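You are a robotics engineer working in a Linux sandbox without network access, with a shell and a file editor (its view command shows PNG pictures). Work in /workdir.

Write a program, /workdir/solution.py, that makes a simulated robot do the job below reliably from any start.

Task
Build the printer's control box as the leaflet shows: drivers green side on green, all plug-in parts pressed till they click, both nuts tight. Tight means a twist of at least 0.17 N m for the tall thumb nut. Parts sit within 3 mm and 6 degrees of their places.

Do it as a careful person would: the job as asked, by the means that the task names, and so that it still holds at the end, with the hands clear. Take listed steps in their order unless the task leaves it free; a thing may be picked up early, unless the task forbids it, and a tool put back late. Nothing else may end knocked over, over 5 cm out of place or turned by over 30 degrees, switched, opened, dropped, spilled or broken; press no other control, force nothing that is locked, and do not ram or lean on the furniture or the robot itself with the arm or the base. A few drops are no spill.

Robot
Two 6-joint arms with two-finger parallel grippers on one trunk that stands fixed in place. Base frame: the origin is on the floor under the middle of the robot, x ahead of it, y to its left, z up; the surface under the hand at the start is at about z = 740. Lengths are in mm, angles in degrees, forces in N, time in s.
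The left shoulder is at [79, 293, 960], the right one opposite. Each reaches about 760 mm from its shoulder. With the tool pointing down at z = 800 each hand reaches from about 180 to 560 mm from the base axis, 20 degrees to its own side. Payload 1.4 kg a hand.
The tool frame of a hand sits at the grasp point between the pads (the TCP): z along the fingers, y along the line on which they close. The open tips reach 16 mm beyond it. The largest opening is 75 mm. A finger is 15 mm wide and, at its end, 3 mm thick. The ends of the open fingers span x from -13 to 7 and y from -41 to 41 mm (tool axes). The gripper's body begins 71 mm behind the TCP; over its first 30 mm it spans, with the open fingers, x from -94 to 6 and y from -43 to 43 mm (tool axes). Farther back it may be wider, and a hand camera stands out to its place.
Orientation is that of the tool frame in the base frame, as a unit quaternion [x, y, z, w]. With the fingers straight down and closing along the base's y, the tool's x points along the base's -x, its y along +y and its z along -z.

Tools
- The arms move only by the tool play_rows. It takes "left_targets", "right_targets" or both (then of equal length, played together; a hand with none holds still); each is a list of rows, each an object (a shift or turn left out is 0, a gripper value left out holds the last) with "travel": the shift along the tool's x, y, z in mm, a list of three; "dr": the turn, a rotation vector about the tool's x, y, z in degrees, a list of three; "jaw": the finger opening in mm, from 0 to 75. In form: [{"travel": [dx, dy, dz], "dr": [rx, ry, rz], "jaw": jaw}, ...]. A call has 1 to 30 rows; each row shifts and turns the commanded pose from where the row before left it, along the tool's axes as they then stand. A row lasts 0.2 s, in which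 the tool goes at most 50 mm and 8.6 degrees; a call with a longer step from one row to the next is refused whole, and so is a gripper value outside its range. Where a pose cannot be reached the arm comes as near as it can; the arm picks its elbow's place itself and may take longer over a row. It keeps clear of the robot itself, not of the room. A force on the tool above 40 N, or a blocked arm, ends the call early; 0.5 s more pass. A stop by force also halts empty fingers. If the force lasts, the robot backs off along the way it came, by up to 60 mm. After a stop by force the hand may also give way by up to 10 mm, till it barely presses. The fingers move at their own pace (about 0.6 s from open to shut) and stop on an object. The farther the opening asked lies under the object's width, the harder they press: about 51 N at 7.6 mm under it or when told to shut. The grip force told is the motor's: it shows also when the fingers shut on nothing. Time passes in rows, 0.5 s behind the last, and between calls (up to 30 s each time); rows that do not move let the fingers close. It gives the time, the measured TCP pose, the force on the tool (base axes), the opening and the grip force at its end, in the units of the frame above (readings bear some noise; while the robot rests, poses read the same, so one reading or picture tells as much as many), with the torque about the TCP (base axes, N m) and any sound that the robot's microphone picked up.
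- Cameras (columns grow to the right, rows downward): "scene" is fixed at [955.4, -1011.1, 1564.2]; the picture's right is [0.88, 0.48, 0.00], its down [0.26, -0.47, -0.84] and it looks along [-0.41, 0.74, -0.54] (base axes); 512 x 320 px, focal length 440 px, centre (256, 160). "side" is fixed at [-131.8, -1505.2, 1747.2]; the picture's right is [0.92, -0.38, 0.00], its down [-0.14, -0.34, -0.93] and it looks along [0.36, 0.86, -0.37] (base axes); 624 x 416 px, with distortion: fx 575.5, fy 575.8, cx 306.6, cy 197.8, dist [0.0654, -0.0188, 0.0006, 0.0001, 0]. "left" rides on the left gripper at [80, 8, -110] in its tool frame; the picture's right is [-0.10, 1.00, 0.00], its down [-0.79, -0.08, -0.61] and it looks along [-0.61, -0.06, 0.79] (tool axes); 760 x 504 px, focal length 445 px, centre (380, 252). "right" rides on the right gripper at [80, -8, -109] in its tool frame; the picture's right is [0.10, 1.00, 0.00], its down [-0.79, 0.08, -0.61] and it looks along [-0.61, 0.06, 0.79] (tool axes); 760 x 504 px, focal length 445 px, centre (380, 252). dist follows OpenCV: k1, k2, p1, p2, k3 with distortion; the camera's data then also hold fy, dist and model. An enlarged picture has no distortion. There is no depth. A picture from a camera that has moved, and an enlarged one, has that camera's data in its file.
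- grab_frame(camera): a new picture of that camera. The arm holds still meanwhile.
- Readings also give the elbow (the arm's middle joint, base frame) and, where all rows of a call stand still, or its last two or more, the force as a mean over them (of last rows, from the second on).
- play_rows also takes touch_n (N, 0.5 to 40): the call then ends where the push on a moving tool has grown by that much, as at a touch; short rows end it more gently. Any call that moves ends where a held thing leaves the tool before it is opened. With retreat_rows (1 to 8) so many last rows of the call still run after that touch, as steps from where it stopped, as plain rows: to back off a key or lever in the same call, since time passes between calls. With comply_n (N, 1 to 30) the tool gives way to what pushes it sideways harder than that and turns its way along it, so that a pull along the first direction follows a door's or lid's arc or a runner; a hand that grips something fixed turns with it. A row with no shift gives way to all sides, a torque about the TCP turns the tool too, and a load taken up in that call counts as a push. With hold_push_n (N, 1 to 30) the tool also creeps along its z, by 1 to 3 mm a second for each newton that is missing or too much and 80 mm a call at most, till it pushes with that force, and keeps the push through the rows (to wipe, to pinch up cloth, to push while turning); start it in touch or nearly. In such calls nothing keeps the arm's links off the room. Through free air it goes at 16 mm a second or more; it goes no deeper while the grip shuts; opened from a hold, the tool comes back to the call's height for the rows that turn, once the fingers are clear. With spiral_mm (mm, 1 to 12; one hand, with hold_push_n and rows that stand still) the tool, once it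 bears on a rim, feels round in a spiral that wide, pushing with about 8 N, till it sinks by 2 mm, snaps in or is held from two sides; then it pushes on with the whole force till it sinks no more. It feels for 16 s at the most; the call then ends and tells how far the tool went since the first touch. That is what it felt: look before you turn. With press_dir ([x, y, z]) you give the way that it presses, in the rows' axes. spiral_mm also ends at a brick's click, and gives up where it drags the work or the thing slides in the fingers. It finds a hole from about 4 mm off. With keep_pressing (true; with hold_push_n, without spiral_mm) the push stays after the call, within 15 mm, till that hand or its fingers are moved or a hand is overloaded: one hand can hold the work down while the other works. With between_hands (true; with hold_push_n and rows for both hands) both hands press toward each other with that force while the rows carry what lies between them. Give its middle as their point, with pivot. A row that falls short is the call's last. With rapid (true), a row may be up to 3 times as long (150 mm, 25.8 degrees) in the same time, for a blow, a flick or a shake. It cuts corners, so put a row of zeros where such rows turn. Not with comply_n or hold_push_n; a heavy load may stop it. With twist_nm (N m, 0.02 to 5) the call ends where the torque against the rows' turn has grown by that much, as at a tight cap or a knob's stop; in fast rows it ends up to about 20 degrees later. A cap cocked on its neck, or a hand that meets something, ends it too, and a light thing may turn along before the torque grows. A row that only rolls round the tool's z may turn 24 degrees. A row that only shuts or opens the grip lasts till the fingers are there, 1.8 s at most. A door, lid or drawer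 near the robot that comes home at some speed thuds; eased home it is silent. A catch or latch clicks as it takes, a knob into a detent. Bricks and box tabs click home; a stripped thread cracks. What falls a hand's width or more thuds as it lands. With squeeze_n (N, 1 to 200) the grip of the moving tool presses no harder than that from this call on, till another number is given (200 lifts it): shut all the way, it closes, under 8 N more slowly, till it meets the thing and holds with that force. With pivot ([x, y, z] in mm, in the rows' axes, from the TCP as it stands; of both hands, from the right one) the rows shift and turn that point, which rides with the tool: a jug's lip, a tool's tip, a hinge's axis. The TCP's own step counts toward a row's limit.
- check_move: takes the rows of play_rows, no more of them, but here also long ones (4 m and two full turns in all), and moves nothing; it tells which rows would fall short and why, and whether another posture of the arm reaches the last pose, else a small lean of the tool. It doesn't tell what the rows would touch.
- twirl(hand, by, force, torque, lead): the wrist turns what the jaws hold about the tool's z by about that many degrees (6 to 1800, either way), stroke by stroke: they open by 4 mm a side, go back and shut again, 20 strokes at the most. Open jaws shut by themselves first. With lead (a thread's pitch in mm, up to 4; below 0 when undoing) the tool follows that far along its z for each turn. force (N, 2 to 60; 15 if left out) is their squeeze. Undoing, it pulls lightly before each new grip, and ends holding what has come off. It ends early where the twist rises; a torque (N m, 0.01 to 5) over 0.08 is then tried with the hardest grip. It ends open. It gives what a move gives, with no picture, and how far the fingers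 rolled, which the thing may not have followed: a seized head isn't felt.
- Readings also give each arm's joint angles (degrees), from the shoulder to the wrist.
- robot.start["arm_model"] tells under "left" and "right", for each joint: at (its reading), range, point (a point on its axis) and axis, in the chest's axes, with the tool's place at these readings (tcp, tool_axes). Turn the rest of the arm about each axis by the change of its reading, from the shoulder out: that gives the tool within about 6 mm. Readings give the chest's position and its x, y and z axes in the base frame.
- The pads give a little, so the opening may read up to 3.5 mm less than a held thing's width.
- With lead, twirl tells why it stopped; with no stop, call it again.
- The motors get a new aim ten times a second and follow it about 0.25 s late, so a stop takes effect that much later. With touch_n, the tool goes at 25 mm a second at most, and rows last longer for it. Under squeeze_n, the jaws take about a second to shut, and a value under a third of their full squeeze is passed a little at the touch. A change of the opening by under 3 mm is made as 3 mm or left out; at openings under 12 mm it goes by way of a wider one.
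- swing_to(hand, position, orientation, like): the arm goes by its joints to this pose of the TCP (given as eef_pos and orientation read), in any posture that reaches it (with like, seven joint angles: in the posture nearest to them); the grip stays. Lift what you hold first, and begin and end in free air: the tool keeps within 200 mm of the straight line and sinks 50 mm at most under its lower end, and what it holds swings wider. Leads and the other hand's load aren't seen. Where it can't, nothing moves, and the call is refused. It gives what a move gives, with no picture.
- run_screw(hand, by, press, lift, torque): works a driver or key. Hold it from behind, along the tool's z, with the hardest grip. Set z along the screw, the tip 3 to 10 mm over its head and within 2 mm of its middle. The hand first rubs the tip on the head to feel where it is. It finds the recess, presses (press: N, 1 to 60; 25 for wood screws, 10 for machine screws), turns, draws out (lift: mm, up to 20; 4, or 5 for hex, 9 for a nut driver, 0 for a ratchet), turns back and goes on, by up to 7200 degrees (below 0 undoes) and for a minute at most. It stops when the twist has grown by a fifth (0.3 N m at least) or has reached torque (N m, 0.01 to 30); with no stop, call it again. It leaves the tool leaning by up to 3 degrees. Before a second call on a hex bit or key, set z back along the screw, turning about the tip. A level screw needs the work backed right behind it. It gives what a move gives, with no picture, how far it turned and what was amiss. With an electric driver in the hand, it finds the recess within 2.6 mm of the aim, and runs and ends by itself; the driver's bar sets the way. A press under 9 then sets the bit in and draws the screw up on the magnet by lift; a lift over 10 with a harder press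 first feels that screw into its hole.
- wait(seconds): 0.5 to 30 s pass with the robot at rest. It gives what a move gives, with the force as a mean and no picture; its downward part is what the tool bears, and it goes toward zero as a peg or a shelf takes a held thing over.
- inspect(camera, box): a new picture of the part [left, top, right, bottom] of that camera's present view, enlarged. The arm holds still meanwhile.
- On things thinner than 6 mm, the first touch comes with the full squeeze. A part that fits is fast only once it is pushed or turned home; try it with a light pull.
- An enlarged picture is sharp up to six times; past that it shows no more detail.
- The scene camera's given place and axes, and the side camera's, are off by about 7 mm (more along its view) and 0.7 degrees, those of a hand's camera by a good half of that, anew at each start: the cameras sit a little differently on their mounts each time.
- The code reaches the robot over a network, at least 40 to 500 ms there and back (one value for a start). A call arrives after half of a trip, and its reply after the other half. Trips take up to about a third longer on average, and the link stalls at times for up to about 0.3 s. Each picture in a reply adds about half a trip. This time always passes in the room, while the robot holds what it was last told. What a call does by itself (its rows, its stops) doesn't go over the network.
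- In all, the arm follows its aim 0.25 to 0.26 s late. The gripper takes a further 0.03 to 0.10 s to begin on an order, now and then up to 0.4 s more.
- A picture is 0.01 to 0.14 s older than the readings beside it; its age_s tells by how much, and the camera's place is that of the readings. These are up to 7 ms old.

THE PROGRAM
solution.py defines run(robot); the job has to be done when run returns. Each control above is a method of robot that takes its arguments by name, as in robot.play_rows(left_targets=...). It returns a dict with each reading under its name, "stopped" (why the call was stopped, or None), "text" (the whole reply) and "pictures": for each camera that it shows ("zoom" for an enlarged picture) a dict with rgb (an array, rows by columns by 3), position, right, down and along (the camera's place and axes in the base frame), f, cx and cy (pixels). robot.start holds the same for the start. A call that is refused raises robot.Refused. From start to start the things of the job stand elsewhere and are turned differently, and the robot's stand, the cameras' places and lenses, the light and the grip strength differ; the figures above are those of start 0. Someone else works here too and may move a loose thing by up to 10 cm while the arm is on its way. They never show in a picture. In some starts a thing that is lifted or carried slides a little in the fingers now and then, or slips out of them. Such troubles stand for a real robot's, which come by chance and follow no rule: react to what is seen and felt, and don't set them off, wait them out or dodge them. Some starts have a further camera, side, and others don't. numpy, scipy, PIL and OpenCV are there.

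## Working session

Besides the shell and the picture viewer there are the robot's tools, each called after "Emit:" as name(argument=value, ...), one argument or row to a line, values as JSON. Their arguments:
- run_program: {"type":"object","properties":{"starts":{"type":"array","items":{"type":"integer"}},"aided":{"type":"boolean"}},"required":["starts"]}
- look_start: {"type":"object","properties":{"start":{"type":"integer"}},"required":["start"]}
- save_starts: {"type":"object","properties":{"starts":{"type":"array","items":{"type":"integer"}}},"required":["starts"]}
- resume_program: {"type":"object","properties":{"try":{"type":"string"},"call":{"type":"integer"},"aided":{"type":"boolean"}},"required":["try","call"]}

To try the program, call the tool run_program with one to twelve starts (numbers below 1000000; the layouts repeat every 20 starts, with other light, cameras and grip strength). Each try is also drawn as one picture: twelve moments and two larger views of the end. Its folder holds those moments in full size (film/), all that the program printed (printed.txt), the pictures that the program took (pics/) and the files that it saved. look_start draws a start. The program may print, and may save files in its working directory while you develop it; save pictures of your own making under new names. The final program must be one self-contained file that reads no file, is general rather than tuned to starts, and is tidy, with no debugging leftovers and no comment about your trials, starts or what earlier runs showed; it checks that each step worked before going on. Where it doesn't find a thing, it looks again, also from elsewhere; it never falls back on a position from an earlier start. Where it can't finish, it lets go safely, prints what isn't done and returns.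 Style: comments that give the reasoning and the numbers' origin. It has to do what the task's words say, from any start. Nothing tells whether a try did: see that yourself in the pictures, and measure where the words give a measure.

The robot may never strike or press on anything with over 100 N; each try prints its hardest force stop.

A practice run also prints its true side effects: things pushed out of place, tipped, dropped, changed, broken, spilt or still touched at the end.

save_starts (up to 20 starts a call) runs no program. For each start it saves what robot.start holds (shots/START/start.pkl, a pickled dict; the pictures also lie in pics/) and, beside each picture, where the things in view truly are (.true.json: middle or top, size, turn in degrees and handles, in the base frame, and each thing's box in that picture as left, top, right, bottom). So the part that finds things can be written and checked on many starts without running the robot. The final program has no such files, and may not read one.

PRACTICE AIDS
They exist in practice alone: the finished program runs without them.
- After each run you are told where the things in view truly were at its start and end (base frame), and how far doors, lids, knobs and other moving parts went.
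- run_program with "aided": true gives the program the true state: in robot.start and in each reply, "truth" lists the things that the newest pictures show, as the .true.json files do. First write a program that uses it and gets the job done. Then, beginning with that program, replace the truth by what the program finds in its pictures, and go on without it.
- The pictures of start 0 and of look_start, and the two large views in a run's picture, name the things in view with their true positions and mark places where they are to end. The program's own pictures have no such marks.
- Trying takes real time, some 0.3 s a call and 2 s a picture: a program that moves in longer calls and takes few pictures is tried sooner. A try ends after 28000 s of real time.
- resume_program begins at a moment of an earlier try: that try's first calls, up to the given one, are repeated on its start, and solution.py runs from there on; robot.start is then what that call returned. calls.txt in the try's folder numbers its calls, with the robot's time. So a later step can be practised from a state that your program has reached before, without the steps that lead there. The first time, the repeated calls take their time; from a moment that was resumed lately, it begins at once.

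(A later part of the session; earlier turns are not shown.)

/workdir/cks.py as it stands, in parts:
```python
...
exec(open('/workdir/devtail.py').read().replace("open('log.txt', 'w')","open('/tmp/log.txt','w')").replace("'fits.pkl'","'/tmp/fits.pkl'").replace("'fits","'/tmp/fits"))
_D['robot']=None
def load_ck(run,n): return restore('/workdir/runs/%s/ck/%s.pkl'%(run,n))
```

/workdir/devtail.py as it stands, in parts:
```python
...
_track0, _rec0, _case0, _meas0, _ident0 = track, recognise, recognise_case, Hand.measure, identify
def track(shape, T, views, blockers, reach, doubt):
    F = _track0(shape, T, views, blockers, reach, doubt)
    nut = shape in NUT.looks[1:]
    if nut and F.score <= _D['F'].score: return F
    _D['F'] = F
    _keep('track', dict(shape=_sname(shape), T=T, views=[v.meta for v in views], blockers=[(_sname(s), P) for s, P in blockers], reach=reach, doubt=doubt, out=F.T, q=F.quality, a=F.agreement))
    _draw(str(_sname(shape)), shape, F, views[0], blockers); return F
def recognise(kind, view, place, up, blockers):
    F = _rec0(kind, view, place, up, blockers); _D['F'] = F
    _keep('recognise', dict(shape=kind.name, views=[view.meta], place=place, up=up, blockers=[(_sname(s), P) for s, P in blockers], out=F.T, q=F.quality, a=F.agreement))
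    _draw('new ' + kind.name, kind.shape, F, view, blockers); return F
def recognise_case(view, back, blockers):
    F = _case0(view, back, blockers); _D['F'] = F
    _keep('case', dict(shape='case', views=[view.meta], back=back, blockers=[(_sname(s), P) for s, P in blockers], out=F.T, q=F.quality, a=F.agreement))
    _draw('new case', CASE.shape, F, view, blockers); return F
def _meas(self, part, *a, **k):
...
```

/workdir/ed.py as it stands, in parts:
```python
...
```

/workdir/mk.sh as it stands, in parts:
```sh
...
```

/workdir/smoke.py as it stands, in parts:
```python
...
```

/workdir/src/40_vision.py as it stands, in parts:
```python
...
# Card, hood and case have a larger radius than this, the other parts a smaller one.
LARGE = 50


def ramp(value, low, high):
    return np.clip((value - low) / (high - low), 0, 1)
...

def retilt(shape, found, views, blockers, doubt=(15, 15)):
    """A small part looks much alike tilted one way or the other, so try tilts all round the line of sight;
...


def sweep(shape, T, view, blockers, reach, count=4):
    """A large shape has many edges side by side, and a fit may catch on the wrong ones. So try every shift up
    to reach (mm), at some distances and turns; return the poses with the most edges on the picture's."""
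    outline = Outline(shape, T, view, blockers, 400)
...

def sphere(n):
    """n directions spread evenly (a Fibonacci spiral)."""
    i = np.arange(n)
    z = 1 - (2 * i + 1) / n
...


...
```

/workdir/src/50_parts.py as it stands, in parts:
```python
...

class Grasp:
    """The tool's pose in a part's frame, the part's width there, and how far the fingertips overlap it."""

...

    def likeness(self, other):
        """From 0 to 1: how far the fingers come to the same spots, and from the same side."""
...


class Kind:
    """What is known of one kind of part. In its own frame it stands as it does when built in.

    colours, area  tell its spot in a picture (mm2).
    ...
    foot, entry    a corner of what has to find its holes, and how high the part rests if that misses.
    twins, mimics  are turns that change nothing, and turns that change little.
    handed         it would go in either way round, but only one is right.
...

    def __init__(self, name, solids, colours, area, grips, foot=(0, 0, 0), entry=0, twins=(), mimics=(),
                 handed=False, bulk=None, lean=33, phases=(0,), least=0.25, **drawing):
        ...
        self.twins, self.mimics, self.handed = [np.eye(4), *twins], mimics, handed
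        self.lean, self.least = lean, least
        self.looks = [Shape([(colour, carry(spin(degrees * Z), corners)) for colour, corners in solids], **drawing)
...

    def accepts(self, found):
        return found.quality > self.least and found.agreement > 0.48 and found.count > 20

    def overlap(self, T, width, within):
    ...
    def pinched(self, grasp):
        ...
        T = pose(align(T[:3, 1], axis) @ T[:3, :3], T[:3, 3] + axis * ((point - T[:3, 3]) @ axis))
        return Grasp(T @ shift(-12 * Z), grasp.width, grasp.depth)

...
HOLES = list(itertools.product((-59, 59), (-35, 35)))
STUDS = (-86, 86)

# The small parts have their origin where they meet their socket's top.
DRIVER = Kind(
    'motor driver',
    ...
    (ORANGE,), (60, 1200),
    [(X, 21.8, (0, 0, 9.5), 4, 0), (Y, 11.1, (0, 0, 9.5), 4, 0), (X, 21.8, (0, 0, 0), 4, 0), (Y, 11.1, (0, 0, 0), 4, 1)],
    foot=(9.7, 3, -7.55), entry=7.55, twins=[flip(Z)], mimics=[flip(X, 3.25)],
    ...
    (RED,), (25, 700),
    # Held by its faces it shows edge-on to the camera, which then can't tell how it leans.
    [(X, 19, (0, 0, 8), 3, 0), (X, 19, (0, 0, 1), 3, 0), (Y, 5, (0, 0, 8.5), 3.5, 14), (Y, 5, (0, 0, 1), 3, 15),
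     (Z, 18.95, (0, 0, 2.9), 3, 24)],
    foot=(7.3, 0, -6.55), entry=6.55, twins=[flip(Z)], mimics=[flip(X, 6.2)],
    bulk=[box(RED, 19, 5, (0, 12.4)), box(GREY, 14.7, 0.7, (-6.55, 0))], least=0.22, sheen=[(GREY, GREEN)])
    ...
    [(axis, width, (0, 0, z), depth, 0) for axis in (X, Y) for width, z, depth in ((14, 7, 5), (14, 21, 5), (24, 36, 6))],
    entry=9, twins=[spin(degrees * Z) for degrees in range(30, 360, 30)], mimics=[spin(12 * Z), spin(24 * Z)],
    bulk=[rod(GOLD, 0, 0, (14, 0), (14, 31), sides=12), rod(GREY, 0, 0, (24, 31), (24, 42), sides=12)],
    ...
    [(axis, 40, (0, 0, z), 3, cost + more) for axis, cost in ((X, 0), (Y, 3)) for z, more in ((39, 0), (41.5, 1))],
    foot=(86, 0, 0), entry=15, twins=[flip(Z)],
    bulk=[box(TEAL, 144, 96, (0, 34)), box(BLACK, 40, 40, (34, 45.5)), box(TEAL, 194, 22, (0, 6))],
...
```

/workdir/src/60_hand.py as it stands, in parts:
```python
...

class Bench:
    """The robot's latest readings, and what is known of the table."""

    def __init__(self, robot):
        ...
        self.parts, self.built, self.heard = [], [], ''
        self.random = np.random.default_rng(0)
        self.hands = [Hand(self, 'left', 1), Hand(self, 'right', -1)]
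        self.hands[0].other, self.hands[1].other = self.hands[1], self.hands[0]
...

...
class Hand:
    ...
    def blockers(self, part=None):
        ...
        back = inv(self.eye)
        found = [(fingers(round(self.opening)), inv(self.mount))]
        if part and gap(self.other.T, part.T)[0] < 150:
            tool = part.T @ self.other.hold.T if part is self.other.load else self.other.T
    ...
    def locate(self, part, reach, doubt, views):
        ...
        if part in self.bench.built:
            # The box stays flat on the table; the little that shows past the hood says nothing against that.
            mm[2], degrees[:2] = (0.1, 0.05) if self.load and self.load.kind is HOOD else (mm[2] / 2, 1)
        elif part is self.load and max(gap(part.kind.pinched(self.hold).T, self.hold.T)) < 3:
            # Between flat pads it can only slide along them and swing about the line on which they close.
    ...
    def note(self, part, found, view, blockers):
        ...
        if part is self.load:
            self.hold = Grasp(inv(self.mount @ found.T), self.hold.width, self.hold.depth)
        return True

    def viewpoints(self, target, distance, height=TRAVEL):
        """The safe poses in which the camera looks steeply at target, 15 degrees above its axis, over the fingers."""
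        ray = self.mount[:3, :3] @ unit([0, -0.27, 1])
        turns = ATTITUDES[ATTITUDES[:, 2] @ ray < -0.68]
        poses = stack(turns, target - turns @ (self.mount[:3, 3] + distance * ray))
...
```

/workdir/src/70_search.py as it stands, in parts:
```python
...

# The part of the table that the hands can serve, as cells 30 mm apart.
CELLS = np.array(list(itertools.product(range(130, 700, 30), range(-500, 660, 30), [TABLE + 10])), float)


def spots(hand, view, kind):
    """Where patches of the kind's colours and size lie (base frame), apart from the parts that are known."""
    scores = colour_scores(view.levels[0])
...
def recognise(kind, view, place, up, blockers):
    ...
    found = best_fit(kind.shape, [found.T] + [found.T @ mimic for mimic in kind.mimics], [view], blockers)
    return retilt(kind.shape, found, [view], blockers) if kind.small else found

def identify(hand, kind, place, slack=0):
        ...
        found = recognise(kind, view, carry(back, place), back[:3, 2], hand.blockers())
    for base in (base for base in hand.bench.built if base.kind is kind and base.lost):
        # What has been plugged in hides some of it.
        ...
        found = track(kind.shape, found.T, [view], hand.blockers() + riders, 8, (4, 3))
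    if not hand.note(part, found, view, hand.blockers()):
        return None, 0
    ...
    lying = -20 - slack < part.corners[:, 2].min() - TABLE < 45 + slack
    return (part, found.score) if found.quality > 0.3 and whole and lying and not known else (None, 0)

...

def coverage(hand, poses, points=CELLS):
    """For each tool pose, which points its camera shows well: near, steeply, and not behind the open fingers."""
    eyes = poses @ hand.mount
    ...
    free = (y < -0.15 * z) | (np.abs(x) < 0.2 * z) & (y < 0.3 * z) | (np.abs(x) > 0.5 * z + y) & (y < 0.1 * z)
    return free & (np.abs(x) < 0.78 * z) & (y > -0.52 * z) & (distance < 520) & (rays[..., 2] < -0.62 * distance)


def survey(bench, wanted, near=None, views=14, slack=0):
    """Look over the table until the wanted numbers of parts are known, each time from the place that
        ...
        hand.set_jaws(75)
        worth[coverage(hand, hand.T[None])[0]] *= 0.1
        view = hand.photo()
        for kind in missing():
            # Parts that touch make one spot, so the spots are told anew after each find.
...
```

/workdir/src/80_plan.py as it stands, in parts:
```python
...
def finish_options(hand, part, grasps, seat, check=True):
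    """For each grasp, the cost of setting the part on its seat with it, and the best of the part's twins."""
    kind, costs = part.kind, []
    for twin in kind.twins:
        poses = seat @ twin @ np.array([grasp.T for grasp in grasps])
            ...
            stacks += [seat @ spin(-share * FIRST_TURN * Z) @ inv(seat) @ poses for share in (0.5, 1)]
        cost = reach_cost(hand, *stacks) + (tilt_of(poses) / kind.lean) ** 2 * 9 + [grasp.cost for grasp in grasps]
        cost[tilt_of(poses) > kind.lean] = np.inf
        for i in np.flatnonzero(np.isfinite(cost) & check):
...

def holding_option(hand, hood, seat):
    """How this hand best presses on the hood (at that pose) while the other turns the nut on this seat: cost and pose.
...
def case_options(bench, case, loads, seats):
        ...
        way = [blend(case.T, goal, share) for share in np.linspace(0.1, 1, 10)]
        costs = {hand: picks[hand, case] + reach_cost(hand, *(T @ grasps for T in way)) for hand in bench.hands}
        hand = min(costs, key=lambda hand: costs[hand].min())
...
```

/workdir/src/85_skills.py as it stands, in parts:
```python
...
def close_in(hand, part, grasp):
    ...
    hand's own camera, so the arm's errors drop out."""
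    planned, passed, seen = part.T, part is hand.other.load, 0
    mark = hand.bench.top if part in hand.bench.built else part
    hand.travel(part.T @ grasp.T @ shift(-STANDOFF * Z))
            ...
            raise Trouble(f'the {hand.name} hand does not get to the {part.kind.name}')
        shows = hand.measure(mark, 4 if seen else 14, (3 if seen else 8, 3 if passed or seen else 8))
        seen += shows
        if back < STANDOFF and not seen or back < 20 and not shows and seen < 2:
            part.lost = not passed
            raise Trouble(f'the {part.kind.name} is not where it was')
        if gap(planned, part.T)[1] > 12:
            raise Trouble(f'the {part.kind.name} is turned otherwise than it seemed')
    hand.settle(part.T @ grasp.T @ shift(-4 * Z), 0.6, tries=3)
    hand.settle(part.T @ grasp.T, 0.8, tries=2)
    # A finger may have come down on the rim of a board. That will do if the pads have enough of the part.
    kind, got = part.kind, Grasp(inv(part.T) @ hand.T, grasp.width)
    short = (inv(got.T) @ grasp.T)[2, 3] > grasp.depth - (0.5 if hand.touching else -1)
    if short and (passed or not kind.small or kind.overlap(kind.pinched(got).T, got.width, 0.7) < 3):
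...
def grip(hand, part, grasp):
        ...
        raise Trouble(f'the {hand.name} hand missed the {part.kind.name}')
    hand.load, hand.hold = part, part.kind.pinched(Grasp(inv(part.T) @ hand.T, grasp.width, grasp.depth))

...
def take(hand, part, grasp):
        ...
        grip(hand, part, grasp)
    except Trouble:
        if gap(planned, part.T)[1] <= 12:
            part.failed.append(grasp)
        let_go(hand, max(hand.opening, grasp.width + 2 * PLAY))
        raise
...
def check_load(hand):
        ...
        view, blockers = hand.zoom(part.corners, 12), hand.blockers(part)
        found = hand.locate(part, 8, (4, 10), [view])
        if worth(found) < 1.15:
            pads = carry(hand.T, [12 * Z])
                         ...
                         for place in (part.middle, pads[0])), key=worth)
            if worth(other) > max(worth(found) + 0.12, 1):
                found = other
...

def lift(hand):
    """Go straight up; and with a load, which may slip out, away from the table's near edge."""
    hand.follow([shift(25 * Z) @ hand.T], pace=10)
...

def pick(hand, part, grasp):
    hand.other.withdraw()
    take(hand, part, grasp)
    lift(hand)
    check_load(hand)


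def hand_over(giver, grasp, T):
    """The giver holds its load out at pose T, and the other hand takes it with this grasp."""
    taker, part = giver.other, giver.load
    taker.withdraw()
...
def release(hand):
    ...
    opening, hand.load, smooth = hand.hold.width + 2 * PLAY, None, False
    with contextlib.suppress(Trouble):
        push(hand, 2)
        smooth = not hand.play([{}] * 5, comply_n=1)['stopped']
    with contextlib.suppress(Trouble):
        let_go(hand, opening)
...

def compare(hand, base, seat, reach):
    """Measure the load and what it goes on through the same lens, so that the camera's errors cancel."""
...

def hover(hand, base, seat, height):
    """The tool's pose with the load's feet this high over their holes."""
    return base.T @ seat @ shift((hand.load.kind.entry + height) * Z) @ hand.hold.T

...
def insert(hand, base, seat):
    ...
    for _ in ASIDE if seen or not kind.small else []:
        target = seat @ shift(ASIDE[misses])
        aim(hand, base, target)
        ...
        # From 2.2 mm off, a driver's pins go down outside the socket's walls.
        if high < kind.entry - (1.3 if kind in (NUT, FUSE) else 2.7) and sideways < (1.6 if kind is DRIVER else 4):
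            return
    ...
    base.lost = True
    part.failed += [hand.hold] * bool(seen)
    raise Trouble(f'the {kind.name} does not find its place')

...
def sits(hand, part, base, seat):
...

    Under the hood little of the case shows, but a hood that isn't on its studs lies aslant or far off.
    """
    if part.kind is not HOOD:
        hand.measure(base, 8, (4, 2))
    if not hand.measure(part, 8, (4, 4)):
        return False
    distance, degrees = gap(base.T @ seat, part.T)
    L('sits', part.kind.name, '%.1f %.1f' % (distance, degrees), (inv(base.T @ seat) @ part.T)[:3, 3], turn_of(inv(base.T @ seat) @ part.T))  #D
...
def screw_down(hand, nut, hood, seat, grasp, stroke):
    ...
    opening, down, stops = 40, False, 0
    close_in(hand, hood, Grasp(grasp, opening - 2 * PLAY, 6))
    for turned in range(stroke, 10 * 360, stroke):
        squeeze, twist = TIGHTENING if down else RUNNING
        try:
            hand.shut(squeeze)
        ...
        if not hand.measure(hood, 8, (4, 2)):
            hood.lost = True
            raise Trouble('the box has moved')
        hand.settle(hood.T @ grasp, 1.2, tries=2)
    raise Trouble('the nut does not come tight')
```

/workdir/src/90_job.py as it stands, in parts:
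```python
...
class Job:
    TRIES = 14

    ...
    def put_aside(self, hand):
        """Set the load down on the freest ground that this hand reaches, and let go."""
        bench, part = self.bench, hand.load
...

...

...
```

View /workdir/v/a.png

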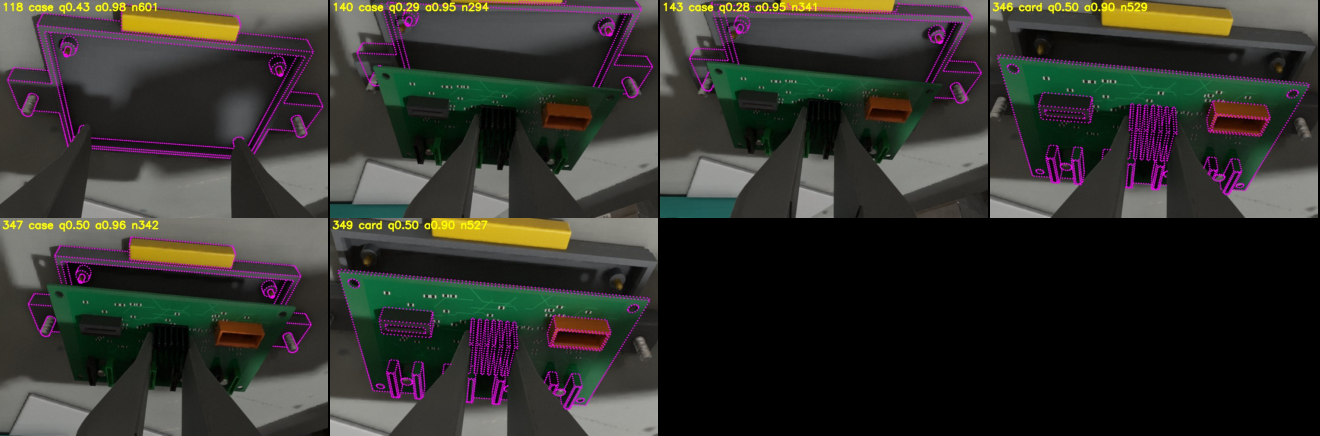

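```bash
cd /workdir && cat > /tmp/e.py <<'EOF'
import sys; sys.path.insert(0,'/workdir')
from ed import *
# ---- vision
sub('40', "LARGE = 50\n", '''LARGE = 50
# A true fit mostly scores more than SURE. Light alone moves a score by less than CLEARLY.
SURE, CLEARLY = 1.15, 0.3
''')
between('40', "def retilt(", "\n\ndef sweep", '''def retilt(shape, found, views, blockers, lead):
    """A small part looks much alike tilted one way or the other, so try tilts all round the line of sight.
    Another tilt is taken if its score has this lead."""
    middle = carry(found.T, shape.middle)
    axes = [align(Z, middle) @ turn(degrees * Z) @ X for degrees in range(0, 360, 60)]
    starts = [shift(middle) @ spin(degrees * axis) @ shift(-middle) @ found.T for degrees in (18, 36) for axis in axes]
    other = best_fit(shape, starts, views, blockers)
    return other if other.score > found.score + lead else found
''')
between('40', "def track(", "\n\ndef sphere", '''def track(shape, T, views, blockers, reach, doubt):
    """Find a shape that is within reach (mm) of pose T and turned about as there; if that fits poorly, look wider."""
    if shape.radius < LARGE:
        slid = overlay(shape, T, views[0], blockers, reach)[0]
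        found = best_fit(shape, [slid] if gap(slid, T)[0] < 0.7 else [slid, T], views, blockers, doubt)
        loose = np.min(doubt[1]) >= 8
        return retilt(shape, found, views, blockers, 0.05 if loose else CLEARLY) if loose or found.score < SURE else found
    starts = sweep(shape, T, views[0], blockers, reach) + [fit(shape, T, views, 4, blockers, doubt).T]
    found = best_fit(shape, starts, views, blockers, doubt, spread=1.2)
    if found.quality > 0.42:
        return found
    starts = [P for yaw in (-5, 0, 5) for P in sweep(shape, T @ spin(yaw * Z), views[0], blockers, 14, 2)]
    other = best_fit(shape, starts, views, blockers, doubt, spread=1.2)
    return other if other.quality > found.quality + CLEARLY / 2 else found
''')
# ---- parts
sub('50', '''class Grasp:
''', '''STAND = Shape([box(BLACK, (-100, PLATE[0]), 860, PLATE[1:])], step=500)


class Grasp:
''')
between('50', "    def likeness(", "\n\nclass Kind", '''    def at(self, T):
        """The same grip, with the tool at another pose."""
        return Grasp(T, self.width, cost=self.cost)

    def likeness(self, other):
        """From 0 to 1: how far the fingers come to the same spots, and from the same side."""
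        near = norm(carry(self.T, 12 * Z) - carry(other.T, 12 * Z)) < 4
        return (abs(self.T[:3, 1] @ other.T[:3, 1]) > 0.8) * (near + np.exp(-(gap(self.T, other.T)[1] / 25) ** 2)) / 2
''')
sub('50', "    twins, mimics  are", "    caught         is how far it has sunk from there once it has surely found them.\n    twins, mimics  are")
sub('50', "foot=(0, 0, 0), entry=0, twins=(), mimics=(),", "foot=(0, 0, 0), entry=0, caught=2.7, twins=(), mimics=(),")
sub('50', "self.lean, self.least = lean, least", "self.caught, self.lean, self.least = caught, lean, least")
sub('50', '''        return found.quality > self.least and found.agreement > 0.48 and found.count > 20
''', '''        """Deep shade and glare spoil the colours, so good edges make up for some of those."""
        more = found.quality - self.least
        return more > 0 and found.agreement > 0.48 - min(2 * more, 0.25) and found.count > 20
''')
sub('50', "        return Grasp(T @ shift(-12 * Z), grasp.width, grasp.depth)", "        return grasp.at(T @ shift(-12 * Z))")
sub('50', '''    [(X, 21.8, (0, 0, 9.5), 4, 0), (Y, 11.1, (0, 0, 9.5), 4, 0), (X, 21.8, (0, 0, 0), 4, 0), (Y, 11.1, (0, 0, 0), 4, 1)],''',
'''    # Held by its long faces it shows end-on to the camera, which then can't tell well how it leans.
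    [(X, 21.8, (0, 0, 9.5), 4, 0), (Y, 11.1, (0, 0, 9.5), 4, 3), (X, 21.8, (0, 0, 0), 4, 0), (Y, 11.1, (0, 0, 0), 4, 4)],''')
sub('50', '''    # Held by its faces it shows edge-on to the camera, which then can't tell how it leans.
    [(X, 19, (0, 0, 8), 3, 0), (X, 19, (0, 0, 1), 3, 0), (Y, 5, (0, 0, 8.5), 3.5, 14), (Y, 5, (0, 0, 1), 3, 15),
     (Z, 18.95, (0, 0, 2.9), 3, 24)],
    foot=(7.3, 0, -6.55), entry=6.55,''', '''    [(X, 19, (0, 0, 8), 3, 0), (X, 19, (0, 0, 1), 3, 0), (Y, 5, (0, 0, 8.5), 3.5, IN_PASSING), (Y, 5, (0, 0, 1), 3, IN_PASSING + 1),
     (Z, 18.95, (0, 0, 2.9), 3, IN_PASSING + 10)],
    foot=(7.3, 0, -6.55), entry=6.55, caught=1.3,''')
sub('50', "STUDS = (-86, 86)\n", '''STUDS = (-86, 86)
# A grip of this cost or more shows the part too poorly for setting it in.
IN_PASSING = 14
''')
sub('50', "    entry=9, twins", "    entry=9, caught=1.3, twins")
sub('50', "foot=(86, 0, 0), entry=15,", "foot=(86, 0, 0), entry=15, caught=7.5,")
# ---- hand
sub('60', '''        found = [(fingers(round(self.opening)), inv(self.mount))]
''', '''        found = [(fingers(round(self.opening)), inv(self.mount))] + [(STAND, back)] * bool(self.eye[0, 3] < PLATE[0])
''')
sub('60', '''            # The box stays flat on the table; the little that shows past the hood says nothing against that.
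            mm[2], degrees[:2] = (0.1, 0.05) if self.load and self.load.kind is HOOD else (mm[2] / 2, 1)
''', '''            # The box stays flat on the table, which the calibrated camera sees within 1.5 degrees.
            up = part.T[2, :3]
            T = T @ spin(unit(np.cross(Z, up)) * over(angle(Z, up), 1.5))
            mm[2], degrees[:2] = mm[2] / 2, 1
''')
sub('60', "self.hold = Grasp(inv(self.mount @ found.T), self.hold.width, self.hold.depth)", "self.hold = self.hold.at(inv(self.mount @ found.T))")
sub('60', '''        self.random = np.random.default_rng(0)
''', '''        self.random, self.roughness = np.random.default_rng(0), np.ones(len(CELLS))
''')
sub('70', '''# The part of the table that the hands can serve, as cells 30 mm apart.
CELLS = np.array(list(itertools.product(range(130, 700, 30), range(-500, 660, 30), [TABLE + 10])), float)


''', '')
sub('60', '''class Bench:
''', '''# The part of the table that the hands can serve, as cells 30 mm apart.
CELLS = np.array(list(itertools.product(range(130, 700, 30), range(-500, 660, 30), [TABLE + 10])), float)


class Bench:
''')
# ---- search
sub('70', "    return retilt(kind.shape, found, [view], blockers) if kind.small else found", "    return retilt(kind.shape, found, [view], blockers, 0.03) if kind.small else found")
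between('70', "    for base in (base for base", "    if not hand.note(part, found", '''    if kind in (CARD, HOOD):
        # What has been plugged in hides some of it.
        riders = [(other.kind.shape, found.T @ inv(base.T) @ other.T) for base in hand.bench.built
                  for other in hand.bench.built if base.kind is kind and other.kind.small]
        if riders or found.quality < 0.5 < found.agreement:
            found = track(kind.shape, found.T, [view], hand.blockers() + riders, 8, (4, 3))
''')
sub('70', "if found.quality > 0.3 and whole", "if found.quality > 0.3 and found.agreement > 0.48 and whole")
sub('70', '''near, steeply, and not behind the open fingers."""''', '''near, steeply, and behind neither fingers nor plate."""''')
sub('70', '''    return free & (np.abs(x)''', '''    free &= points[:, 0] + rays[..., 0] * (PLATE[2] - points[:, 2]) / rays[..., 2] > PLATE[0] + 8
    return free & (np.abs(x)''')
sub('70', '''def survey(''', '''def note_roughness(hand, view, cells):
    """Note the strongest edge within 28 mm of these cells. Rims and ribs show in every picture, shadows only in some."""
    patch = np.stack(np.meshgrid(*[np.arange(-28, 29, 2)] * 2, -6), -1)[:, :, 0]
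    for i in np.flatnonzero(cells):
        light = np.log(view.colours(view.pixel(carry(inv(hand.eye), CELLS[i] + patch)), 2).sum(2) + 30)
        hand.bench.roughness[i] = min(hand.bench.roughness[i], np.abs(cv2.Laplacian(light, -1))[1:-1, 1:-1].max())


def survey(''')
sub('70', '''        worth[coverage(hand, hand.T[None])[0]] *= 0.1
        view = hand.photo()
''', '''        view, covered = hand.photo(), coverage(hand, hand.T[None])[0]
        worth[covered] *= 0.1
        note_roughness(hand, view, covered)
''')
# ---- plan
sub('80', '''    kind, costs = part.kind, []
''', '''    kind, costs, own = part.kind, [], np.array([grasp.cost for grasp in grasps])
''')
sub('80', '''** 2 * 9 + [grasp.cost for grasp in grasps]
        cost[tilt_of(poses) > kind.lean] = np.inf''', '''** 2 * 9 + own
        cost[(tilt_of(poses) > kind.lean) | (own >= IN_PASSING)] = np.inf''')
sub('80', "reach_cost(hand, *(T @ grasps for T in way)) for hand in bench.hands}", "reach_cost(hand, *(T @ grasps for T in way), goal @ grasps @ shift(-STANDOFF * Z))\n                 for hand in bench.hands}")
# ---- skills
sub('85', '''        shows = hand.measure(mark, 4 if seen else 14, (3 if seen else 8, 3 if passed or seen else 8))
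        seen += shows
        if back < STANDOFF and not seen or back < 20 and not shows and seen < 2:
''', '''        # Close up, the hand's shadow or the plate may hide it.
        seen |= hand.measure(mark, 4 if seen else 14, (3 if seen else 8, 3 if passed or seen else 8))
        if back < STANDOFF and not seen:
''')
sub('85', "part is hand.other.load, 0\n", "part is hand.other.load, False\n")
sub('85', '''        if gap(planned, part.T)[1] > 12:
''', '''        if gap(planned, part.T)[1] > 12:
            if passed:
                hand.other.hold = part.kind.pinched(hand.other.hold.at(inv(part.T) @ hand.other.T))
''')
sub('85', "Grasp(inv(part.T) @ hand.T, grasp.width)\n", "grasp.at(inv(part.T) @ hand.T)\n")
sub('85', "Grasp(inv(part.T) @ hand.T, grasp.width, grasp.depth))", "grasp.at(inv(part.T) @ hand.T))")
sub('85', "hand.locate(part, 8, (4, 10), [view])\n        if worth(found) < 1.15:", "hand.locate(part, 8, (4, 6), [view])\n        if worth(found) < SURE:")
sub('85', "max(worth(found) + 0.12, 1)", "max(worth(found) + CLEARLY, 1)")
between('85', "def compare(", "\n\ndef hover", '''def watch(watcher, T):
    """Set a hand to look on from its own side while the other works at pose T. It measures the box at once
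    and then stands still. A little chance in the choice gives each try another line of sight."""
    bench, hand = watcher.bench, watcher.other
    card, balls = bench.top, np.vstack([carry(shift(z * Z) @ T, Arm.HULL) for z in (0, 45, 90)])
    poses = np.vstack([watcher.viewpoints(card.middle + 15 * Z, distance) for distance in (290, 330, 370, 410)])
    apart = norm(carry_each(poses, Arm.HULL)[:, :, None] - balls, axis=3) - Arm.BALLS[:, 3:] - np.tile(Arm.BALLS[:, 3], 3)
    beside = (carry_each(poses, -Arm.TOOL[None])[:, 0] - carry(T, -Arm.TOOL))[:, 1] * watcher.arm.side
    costs = (reach_cost(watcher, poses) + (over(60, apart.min((1, 2))) / 10) ** 2 + (over(220, beside) / 30) ** 2
             + norm((poses @ watcher.mount)[:, :3, 3] - card.middle, axis=1) / 30
             - 8 * coverage(watcher, poses, carry(card.T, HOOD.bulk.points[::9])).mean(1) + bench.random.uniform(0, 2, len(poses)))
    hand.withdraw()
    watcher.travel(poses[costs.argmin()])
    watcher.set_jaws(75)
    L('watch', watcher.name, '%.1f' % costs.min(), 'apart %.0f' % apart[costs.argmin()].min(), watcher.eye[:3, 3] - card.middle)  #D
    if not watcher.measure(card, 14, (8, 3)):
        card.lost = True
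        raise Trouble('the box is not where it was')
    watcher.measure(bench.built[0], 3, (1, 1))


def compare(hand, base, seat, reach):
    """Measure the load and what it goes on through the same lens, so that the camera's errors cancel.
    The hood hides the case, so there it is the lens of the other hand, which has seen the case before."""
    part, before = hand.load, hand.hold.T
    if part.kind is HOOD:
        shows = hand.other.measure(part, reach, (reach / 2, 3))
        hand.hold = hand.hold.at(inv(part.T) @ hand.T)
        return shows
    near = hand.zoom(np.vstack([part.corners, carry(base.T @ seat, part.kind.bulk.corners)]), 4)
    if not hand.measure(part, 4, (2, 4), [near]):
        check_load(hand)
    if gap(before, hand.hold.T)[1] > 15:
        raise Trouble(f'the {part.kind.name} has turned in the {hand.name} hand')
    views = [hand.zoom(base.corners, reach + 2)] + [near] * part.kind.small
    return hand.measure(base, reach, (reach / 2, 2), views)
''')
between('85', "    hand.other.withdraw()\n    hand.travel(hover(", "        target = seat @", '''    hand.other.withdraw()
    if kind is HOOD:
        watch(hand.other, hover(hand, base, seat, 0))
    hand.travel(hover(hand, base, seat, 32))
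    seen = compare(hand, base, seat, 14)
    hand.follow([hover(hand, base, seat, 16)], pace=10)
    seen |= compare(hand, base, seat, 6 if seen else 14)
    for _ in range(seen * (len(ASIDE) if kind.small else 8)):
''')
sub('85', "if high < kind.entry - (1.3 if kind in (NUT, FUSE) else 2.7) and", "if high < kind.entry - kind.caught and")
sub('85', "    part.failed += [hand.hold] * bool(seen)\n", "    part.failed.append(hand.hold)\n")
sub('85', '''    Under the hood little of the case shows, but a hood that isn't on its studs lies aslant or far off.
    """
    if part.kind is not HOOD:
        hand.measure(base, 8, (4, 2))
''', '''    Under the hood little of the case shows, but a hood that isn't on its studs lies aslant or far off.
    """
    if part.kind is HOOD:
        hand = hand.other
    else:
        hand.measure(base, 8, (4, 2))
''')
sub('85', '''    close_in(hand, hood, Grasp(grasp, opening - 2 * PLAY, 6))
''', '''    close_in(hand, hood, Grasp(grasp, opening - 2 * PLAY, 6))
    # The box may creep round, but the hand has been planned with little room to follow that.
    from_stud = shift(-(hood.T @ seat)[:3, 3]) @ hood.T @ grasp
''')
sub('85', '''            hood.lost = True
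            raise Trouble('the box has moved')
        hand.settle(hood.T @ grasp, 1.2, tries=2)''', '''            raise Trouble('the box has moved')
        hand.settle(shift((hood.T @ seat)[:3, 3]) @ from_stud, 1.2, tries=2)''')
# ---- job
sub('90', "TRIES = 14", "TRIES = 24")
sub('90', '''        places = CELLS[(CELLS[:, 0] > 370) & (CELLS[:, 0] < bench.ground[:, 0].max() - 60) & (np.abs(CELLS[:, 1]) < 330)]
''', '''        cells = (CELLS[:, 0] > 360) & (CELLS[:, 0] < max(bench.ground[:, 0].max() - 60, 380)) & (np.abs(CELLS[:, 1]) < 330)
        places = CELLS[cells]
''')
sub('90', "freest ground", "freest and smoothest ground")
sub('90', '''part.kind.shape.radius + 60)
''', '''part.kind.shape.radius + 60)
        free -= 25 * ramp(bench.roughness[cells], 0.1, 0.3) + bench.random.uniform(0, 4, len(free))
''')
sub('90', '''                lift(hand)
                # After much''', '''                with contextlib.suppress(Trouble):
                    hand.other.withdraw()
                lift(hand)
                # After much''')
sub('90', "len(hand.load.failed) < 4", "len(hand.load.failed) < 3")
between('90', "    def rehearse(", "    def pick_best", "")
between('90', "        if not kind.small and norm(part.middle - base.middle) > 60:", "        pick(hand, part, grasp)", "")
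sub('90', '''                costs, poses = pick_options(hand, part)
                i = (costs + to_go[hand]).argmin()
                options.append((costs[i] + to_go[hand][i], hand, part, Grasp(poses[i], kind.grasps[i].width)))
''', '''                costs, poses = pick_options(hand, part)
                # At worst the part is laid down somewhere handier, and taken anew.
                costs += np.minimum(to_go[hand], 70)
                i = costs.argmin()
                options.append((costs[i], hand, part, kind.grasps[i].at(poses[i])))
''')
sub('90', "Grasp(pick_options(hand, case)[1][i], CASE.grasps[i].width)", "CASE.grasps[i].at(pick_options(hand, case)[1][i])")
sub('90', '''            extra(hand, nut, hood, seat, grasp, stroke)  #D
''', '''        except Trouble:
            hood.lost = True
            raise
''')
EOF
python /tmp/e.py && ./mk.sh && export OMP_NUM_THREADS=1 && python smoke.py; grep -n "def _sname" -A4 devtail.py
```

```text
Trouble: the card could not be seen well enough to calibrate the arms
Stopped: gave up after 1 tries. Not done: card, motor driver, motor driver, motor driver, motor driver, terminal block, fuse, hood, thumb nut, thumb nut.
ok 15.771830558776855
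31:def _sname(sh):
32-    for k in KINDS.values():
33-        if sh in k.looks: return k.name
34-    return ('fingers', round(2 * (np.abs(sh.corners[:, 1]).min() + .2)))
35-def _draw(tag, shape, F, view, blockers):
```

```bash
cd /workdir && cat > /tmp/a.py <<'EOF'
import sys; sys.path.insert(0,'/workdir')
from cks import *
from fake import Fake
import re
def L(*a): 
    if a[0]=='watch': print(*a)
for s in (0,4,7,9,11,12,13,14):
    n=[int(l.split()[0]) for l in open('/workdir/runs/024_start%d/log.txt'%s) if 'holding hood' in l][0]
    j=load_ck('024_start%d'%s,n);b=j.bench;b.robot=Fake(globals(),s);b.robot.r.update(b.readings);b.robot.r['text']=''
    h=next(h for h in b.hands if h.load);base=b.built[0]
    tw=finish_options(h,h.load,[h.hold],base.T@HOOD_SEAT)[1][0]
    t=time.time();print(s,base.T[:3,3],end=' ')
    Hand.measure=lambda *a:True
    T=hover(h,base,HOOD_SEAT@tw,0)
    watch(h.other,T);w=h.other
    b.move(h.load,base.T@HOOD_SEAT@tw@shift(20*Z))
    print('   tcp',w.T[:3,3]-base.T[:3,3],'tilt %.0f'%tilt_of(w.T),'cov %.2f'%coverage(w,w.T[None],carry(h.load.T,HOOD.bulk.points)).mean(),'hood clear %.0f'%HOOD.bulk.clearance(carry(inv(shift(30*Z)@h.load.T)@w.T,gripper(75).skin)).min(),'%.1fs'%(time.time()-t))
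EOF
export OMP_NUM_THREADS=1; python /tmp/a.py
```

```text
0 [382.8  59.4 737.8]    tcp [ -57.4 -171.3  253.1] tilt 28 cov 0.78 hood clear 124 0.1s
4 [393.5 166.3 739.6]    tcp [  70.2 -169.4  249.1] tilt 28 cov 0.75 hood clear 124 0.1s
7 [397.5  53.8 737.3]    tcp [ -54.4 -176.8  253.1] tilt 28 cov 0.77 hood clear 126 0.1s
9 [395.   53.8 738.3]    tcp [ -56.5 -171.6  248.5] tilt 28 cov 0.76 hood clear 122 0.1s
11 [389.   53.2 737.2]    tcp [ -59.5 -176.4  255.9] tilt 28 cov 0.79 hood clear 127 0.1s
12 [367.5  39.3 738.3]    tcp [  70.1 -169.3  250.7] tilt 28 cov 0.76 hood clear 124 0.1s
13 [390.2  94.7 737.7]    tcp [ -58.6 -170.9  250.8] tilt 28 cov 0.80 hood clear 123 0.1s
14 [394.5  62.6 737. ]    tcp [ -56.7 -176.4  257.7] tilt 28 cov 0.79 hood clear 130 0.1s
```

```bash
cd /workdir && sed -i "s/print('   tcp'/print('eye',w.eye[:3,3]-base.T[:3,3],'hid %.2f'%hidden(carry(inv(w.eye)@h.load.T,HOOD.bulk.points),[(g,inv(w.eye)@T) for g in (gripper(40),fingers(40))]).mean(),'htilt %.0f'%tilt_of(T),'tcp'/" /tmp/a.py; export OMP_NUM_THREADS=1; python /tmp/a.py; grep watch /tmp/log.txt
```

```text
0 [382.8  59.4 737.8] eye [ -65.7 -286.7  321.3] hid 0.47 htilt 1 tcp [ -57.4 -171.3  253.1] tilt 28 cov 0.78 hood clear 124 0.1s
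4 [393.5 166.3 739.6] eye [ 134.  -262.4  321. ] hid 0.36 htilt 15 tcp [  70.2 -169.4  249.1] tilt 28 cov 0.75 hood clear 124 0.1s
7 [397.5  53.8 737.3] eye [ -64.9 -287.6  321. ] hid 0.44 htilt 5 tcp [ -54.4 -176.8  253.1] tilt 28 cov 0.77 hood clear 126 0.1s
9 [395.   53.8 738.3] eye [ -66.7 -286.9  321.1] hid 0.44 htilt 1 tcp [ -56.5 -171.6  248.5] tilt 28 cov 0.76 hood clear 122 0.1s
11 [389.   53.2 737.2] eye [ -65.9 -286.3  321.6] hid 0.45 htilt 2 tcp [ -59.5 -176.4  255.9] tilt 28 cov 0.79 hood clear 127 0.1s
12 [367.5  39.3 738.3] eye [ 134.2 -262.4  321. ] hid 0.48 htilt 14 tcp [  70.1 -169.3  250.7] tilt 28 cov 0.76 hood clear 124 0.1s
13 [390.2  94.7 737.7] eye [ -65.5 -286.9  321.2] hid 0.48 htilt 1 tcp [ -58.6 -170.9  250.8] tilt 28 cov 0.80 hood clear 123 0.1s
14 [394.5  62.6 737. ] eye [ -66.7 -287.4  320.4] hid 0.48 htilt 1 tcp [ -56.7 -176.4  257.7] tilt 28 cov 0.79 hood clear 130 0.1s
```

```bash
cd /workdir && cat > /tmp/e.py <<'EOF'
import sys; sys.path.insert(0,'/workdir')
from ed import *
sub('60', "def viewpoints(self, target, distance, height=TRAVEL):", "def viewpoints(self, target, distance, height=TRAVEL, steep=43):")
sub('60', "@ ray < -0.68]", "@ ray < -np.sin(np.radians(steep))]")
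between('85', "def watch(", "    hand.withdraw()\n    watcher.travel", '''def watch(watcher, T):
    """Set a hand to look on while the other holds its load at pose T. It measures the box first, then stands still."""
    bench, hand, card = watcher.bench, watcher.other, watcher.bench.top
''')
sub('85', "    watcher.travel(poses[costs.argmin()])", "    watcher.travel(lookout(watcher, T))")
sub('85', "'%.1f' % costs.min(), 'apart %.0f' % apart[costs.argmin()].min(), ", "")
sub('80', "def holding_option(", '''def lookout(watcher, T):
    """The pose from which a hand sees most of what the other holds at pose T, from its own side and well clear.
    A little chance in the choice gives each try another line of sight."""
    hand = watcher.other
    points = carry(T @ inv(hand.hold.T), hand.load.kind.bulk.points[::9])
    poses = np.vstack([watcher.viewpoints(points.mean(0), distance, steep=30) for distance in (290, 330, 370, 410)])
    eyes, balls = (poses @ watcher.mount)[:, :3, 3], np.vstack([carry(T, Arm.HULL) + z * Z for z in (0, 45, 90)])
    apart = norm(carry_each(poses, Arm.HULL)[:, :, None] - balls, axis=3) - Arm.BALLS[:, 3:] - np.tile(Arm.BALLS[:, 3], 3)
    beside = (carry_each(poses, -Arm.TOOL[None])[:, 0] - carry(T, -Arm.TOOL))[:, 1] * watcher.arm.side
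    behind = np.array([hidden(points - eye, [(fingers(round(hand.opening)), shift(-eye) @ T)]) for eye in eyes])
    costs = (reach_cost(watcher, poses) + (over(60, apart.min((1, 2))) / 10) ** 2 + (over(220, beside) / 30) ** 2
             + norm(eyes - T[:3, 3], axis=1) / 40 - 15 * (coverage(watcher, poses, points, steep=20) & ~behind).mean(1))
    return poses[(costs + watcher.bench.random.uniform(0, 1.5, len(poses))).argmin()]


def holding_option(''')
sub('70', "points=CELLS):", "points=CELLS, steep=38):")
sub('70', "(rays[..., 2] < -0.62 * distance)", "(rays[..., 2] < -np.sin(np.radians(steep)) * distance)")
EOF
python /tmp/e.py; export OMP_NUM_THREADS=1; python /tmp/a.py; cat > /tmp/b.py <<'EOF'
import sys; sys.path.insert(0,'/workdir')
from cks import *
import json
ims=[]
for s in (0,11,13,14):
    run='024_start%d'%s
    lines=open('/workdir/runs/%s/log.txt'%run).readlines()
    n=[int(l.split()[0]) for l in lines if 'surveyed' in l][0];n0=[int(l.split()[0]) for l in lines if 'calibrate' in l][0]
    j=load_ck(run,n);b=j.bench;b.roughness=np.ones(len(CELLS))
    calls={int(l.split()[0]):l for l in open('/workdir/runs/%s/calls.txt'%run) if l.split()[0].isdigit()}
    st=pickle.load(open('/workdir/shots/%d/start.pkl'%s,'rb'))
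    fs=[f for f in sorted(glob.glob('/workdir/runs/%s/pics/???_*t.json'%run)) if '/000_' not in f][12:20]
    top=np.zeros((600,300,3),np.uint8)
    for f in fs:
        p=json.load(open(f));p['rgb']=cv2.imread(f[:-5]+'.png')[...,::-1].copy();h=b.hands['right' in f.split('/')[-1]]
        m0=inv(pose(Rotation.from_quat(st[h.name+'_orientation']).as_matrix(),st[h.name+'_eef_pos']))@camT(st['pictures'][h.name])
        R=camT(p)@inv(m0);b.readings[h.name+'_eef_pos']=R[:3,3];b.readings[h.name+'_orientation']=Rotation.from_matrix(R[:3,:3]).as_quat()
        v=View(p,h.white);t=time.time();note_roughness(h,v,coverage(h,h.T[None])[0]);dt=time.time()-t
        G=np.stack(np.meshgrid(np.arange(115,715,2.),np.arange(-515,685,2.),744),-1)[:,:,0]
        c=coverage(h,h.T[None],G.reshape(-1,3))[0].reshape(600,300)
        top[c]=np.uint8(v.colours(v.pixel(carry(inv(h.eye),G)),2).clip(0,255))[c]
    for c,r in zip(CELLS,b.roughness):
        if r<1: cv2.circle(top,(int((c[0]-115)/2),int((c[1]+515)/2)),2,(0,255,0) if r<.1 else (255,255,0) if r<.2 else (255,0,0),-1)
    ims.append(top);print(dt,np.percentile(b.roughness[b.roughness<1],[5,25,50,75]))
save(np.hstack(ims))
EOF
python /tmp/b.py
```

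```text
0 [382.8  59.4 737.8] eye [-201.4 -228.8  319.7] hid 0.32 htilt 1 tcp [-113.  -149.6  257. ] tilt 28 cov 0.67 hood clear 128 0.2s
4 [393.5 166.3 739.6] eye [-113.8 -281.   319.5] hid 0.16 htilt 15 tcp [ -60.3 -178.5  252.3] tilt 28 cov 0.74 hood clear 127 0.1s
7 [397.5  53.8 737.3] eye [-198.5 -230.1  319.6] hid 0.24 htilt 5 tcp [-113.4 -154.6  256. ] tilt 28 cov 0.68 hood clear 131 0.1s
9 [395.   53.8 738.3] eye [-201.8 -228.6  320. ] hid 0.26 htilt 1 tcp [-114.1 -148.5  252.6] tilt 28 cov 0.68 hood clear 128 0.1s
11 [389.   53.2 737.2] eye [-200.8 -228.8  320.1] hid 0.29 htilt 2 tcp [-117.3 -151.8  260.7] tilt 28 cov 0.68 hood clear 134 0.1s
12 [367.5  39.3 738.3] eye [ 132.3 -262.1  329.4] hid 0.49 htilt 14 tcp [  68.2 -169.1  259.1] tilt 28 cov 0.84 hood clear 126 0.1s
13 [390.2  94.7 737.7] eye [-201.9 -229.1  319.5] hid 0.39 htilt 1 tcp [-114.  -147.4  255.9] tilt 28 cov 0.67 hood clear 128 0.1s
14 [394.5  62.6 737. ] eye [-201.4 -223.9  319.6] hid 0.41 htilt 1 tcp [-114.9 -150.6  260.3] tilt 28 cov 0.71 hood clear 132 0.1sTraceback (most recent call last):
  File "/tmp/b.py", line 18, in <module>
    v=View(p,h.white);t=time.time();note_roughness(h,v,coverage(h,h.T[None])[0]);dt=time.time()-t
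  File "<string>", line 29, in _view
KeyError: 'k'
```

View /workdir/v/a.png

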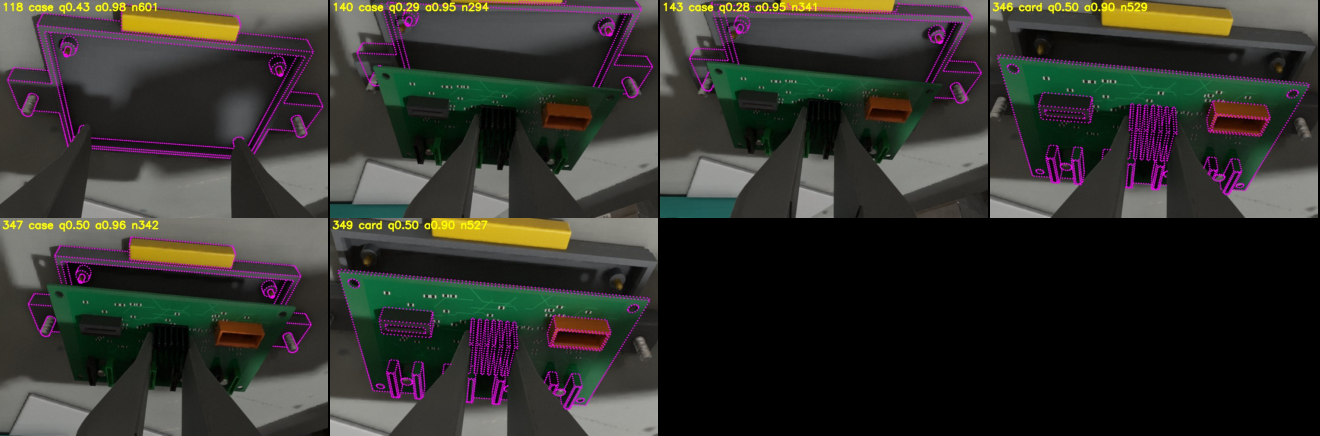

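```bash
cd /workdir && sed -i "s/^ims=\[\]/ims=[];_D['k']=0/" /tmp/b.py; export OMP_NUM_THREADS=1; python /tmp/b.py
```

```text
Traceback (most recent call last):
  File "/tmp/b.py", line 4, in <module>
    ims=[];_D['k']=0
           ^^
NameError: name '_D' is not defined
```

View /workdir/v/a.png

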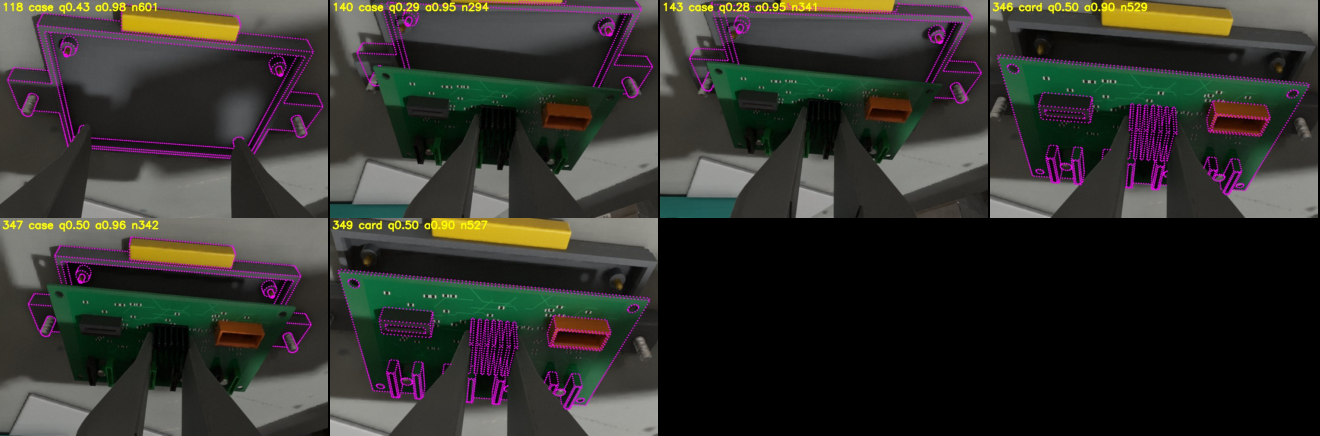

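```bash
cd /workdir && sed -i "s/^ims=\[\];_D\['k'\]=0/ims=[]/" /tmp/b.py; sed -i "s/^_D\['robot'\]=None/_D['robot']=None;_D['k']=0/" cks.py; export OMP_NUM_THREADS=1; python /tmp/b.py
```

```text
0.043272972106933594 [0.  0.1 0.3 0.5]
0.062835693359375 [0.  0.1 0.3 0.5]
0.04960131645202637 [0.  0.1 0.3 0.5]
0.0326082706451416 [0.  0.1 0.2 0.4]
```

View /workdir/v/a.png

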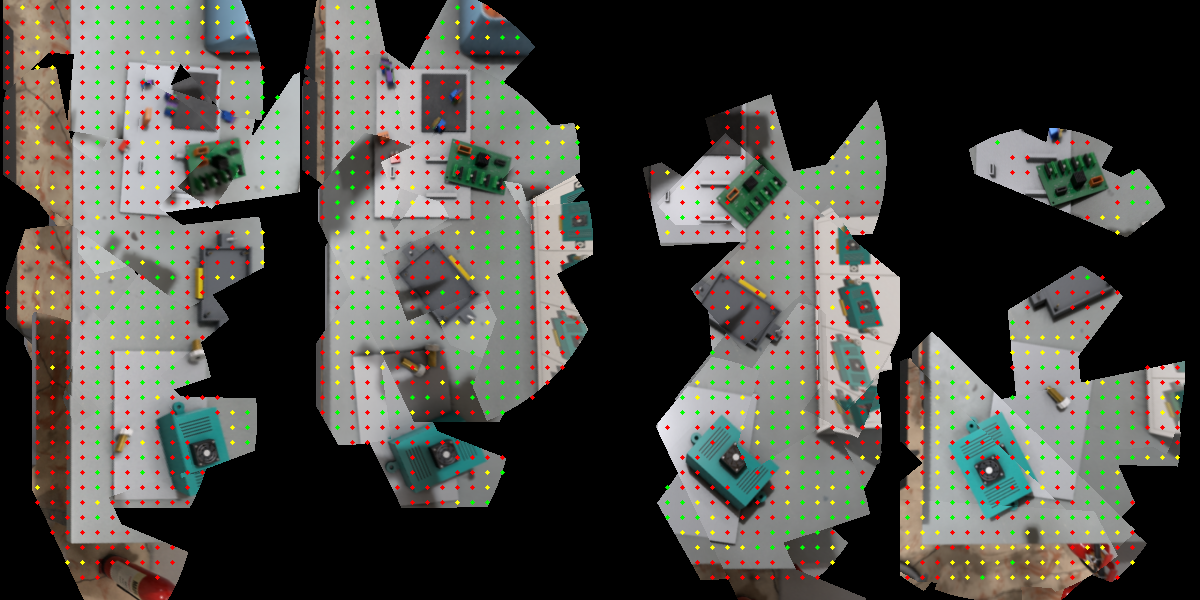

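```bash
cd /workdir && cat > ex/j2.py <<'EOF'
_inst = Job.install
def install(self, kind, *a):
    if kind in ONLY: _inst(self, kind, *a)
Job.install = install
ONLY = (CARD, HOOD)
EOF
./mk.sh ex/j1.py ex/j2.py; df -h /workdir | tail -1; du -sh runs
```

```text
/dev/vda        252G  5.9G   76G   8% /
4.1G	runs
```

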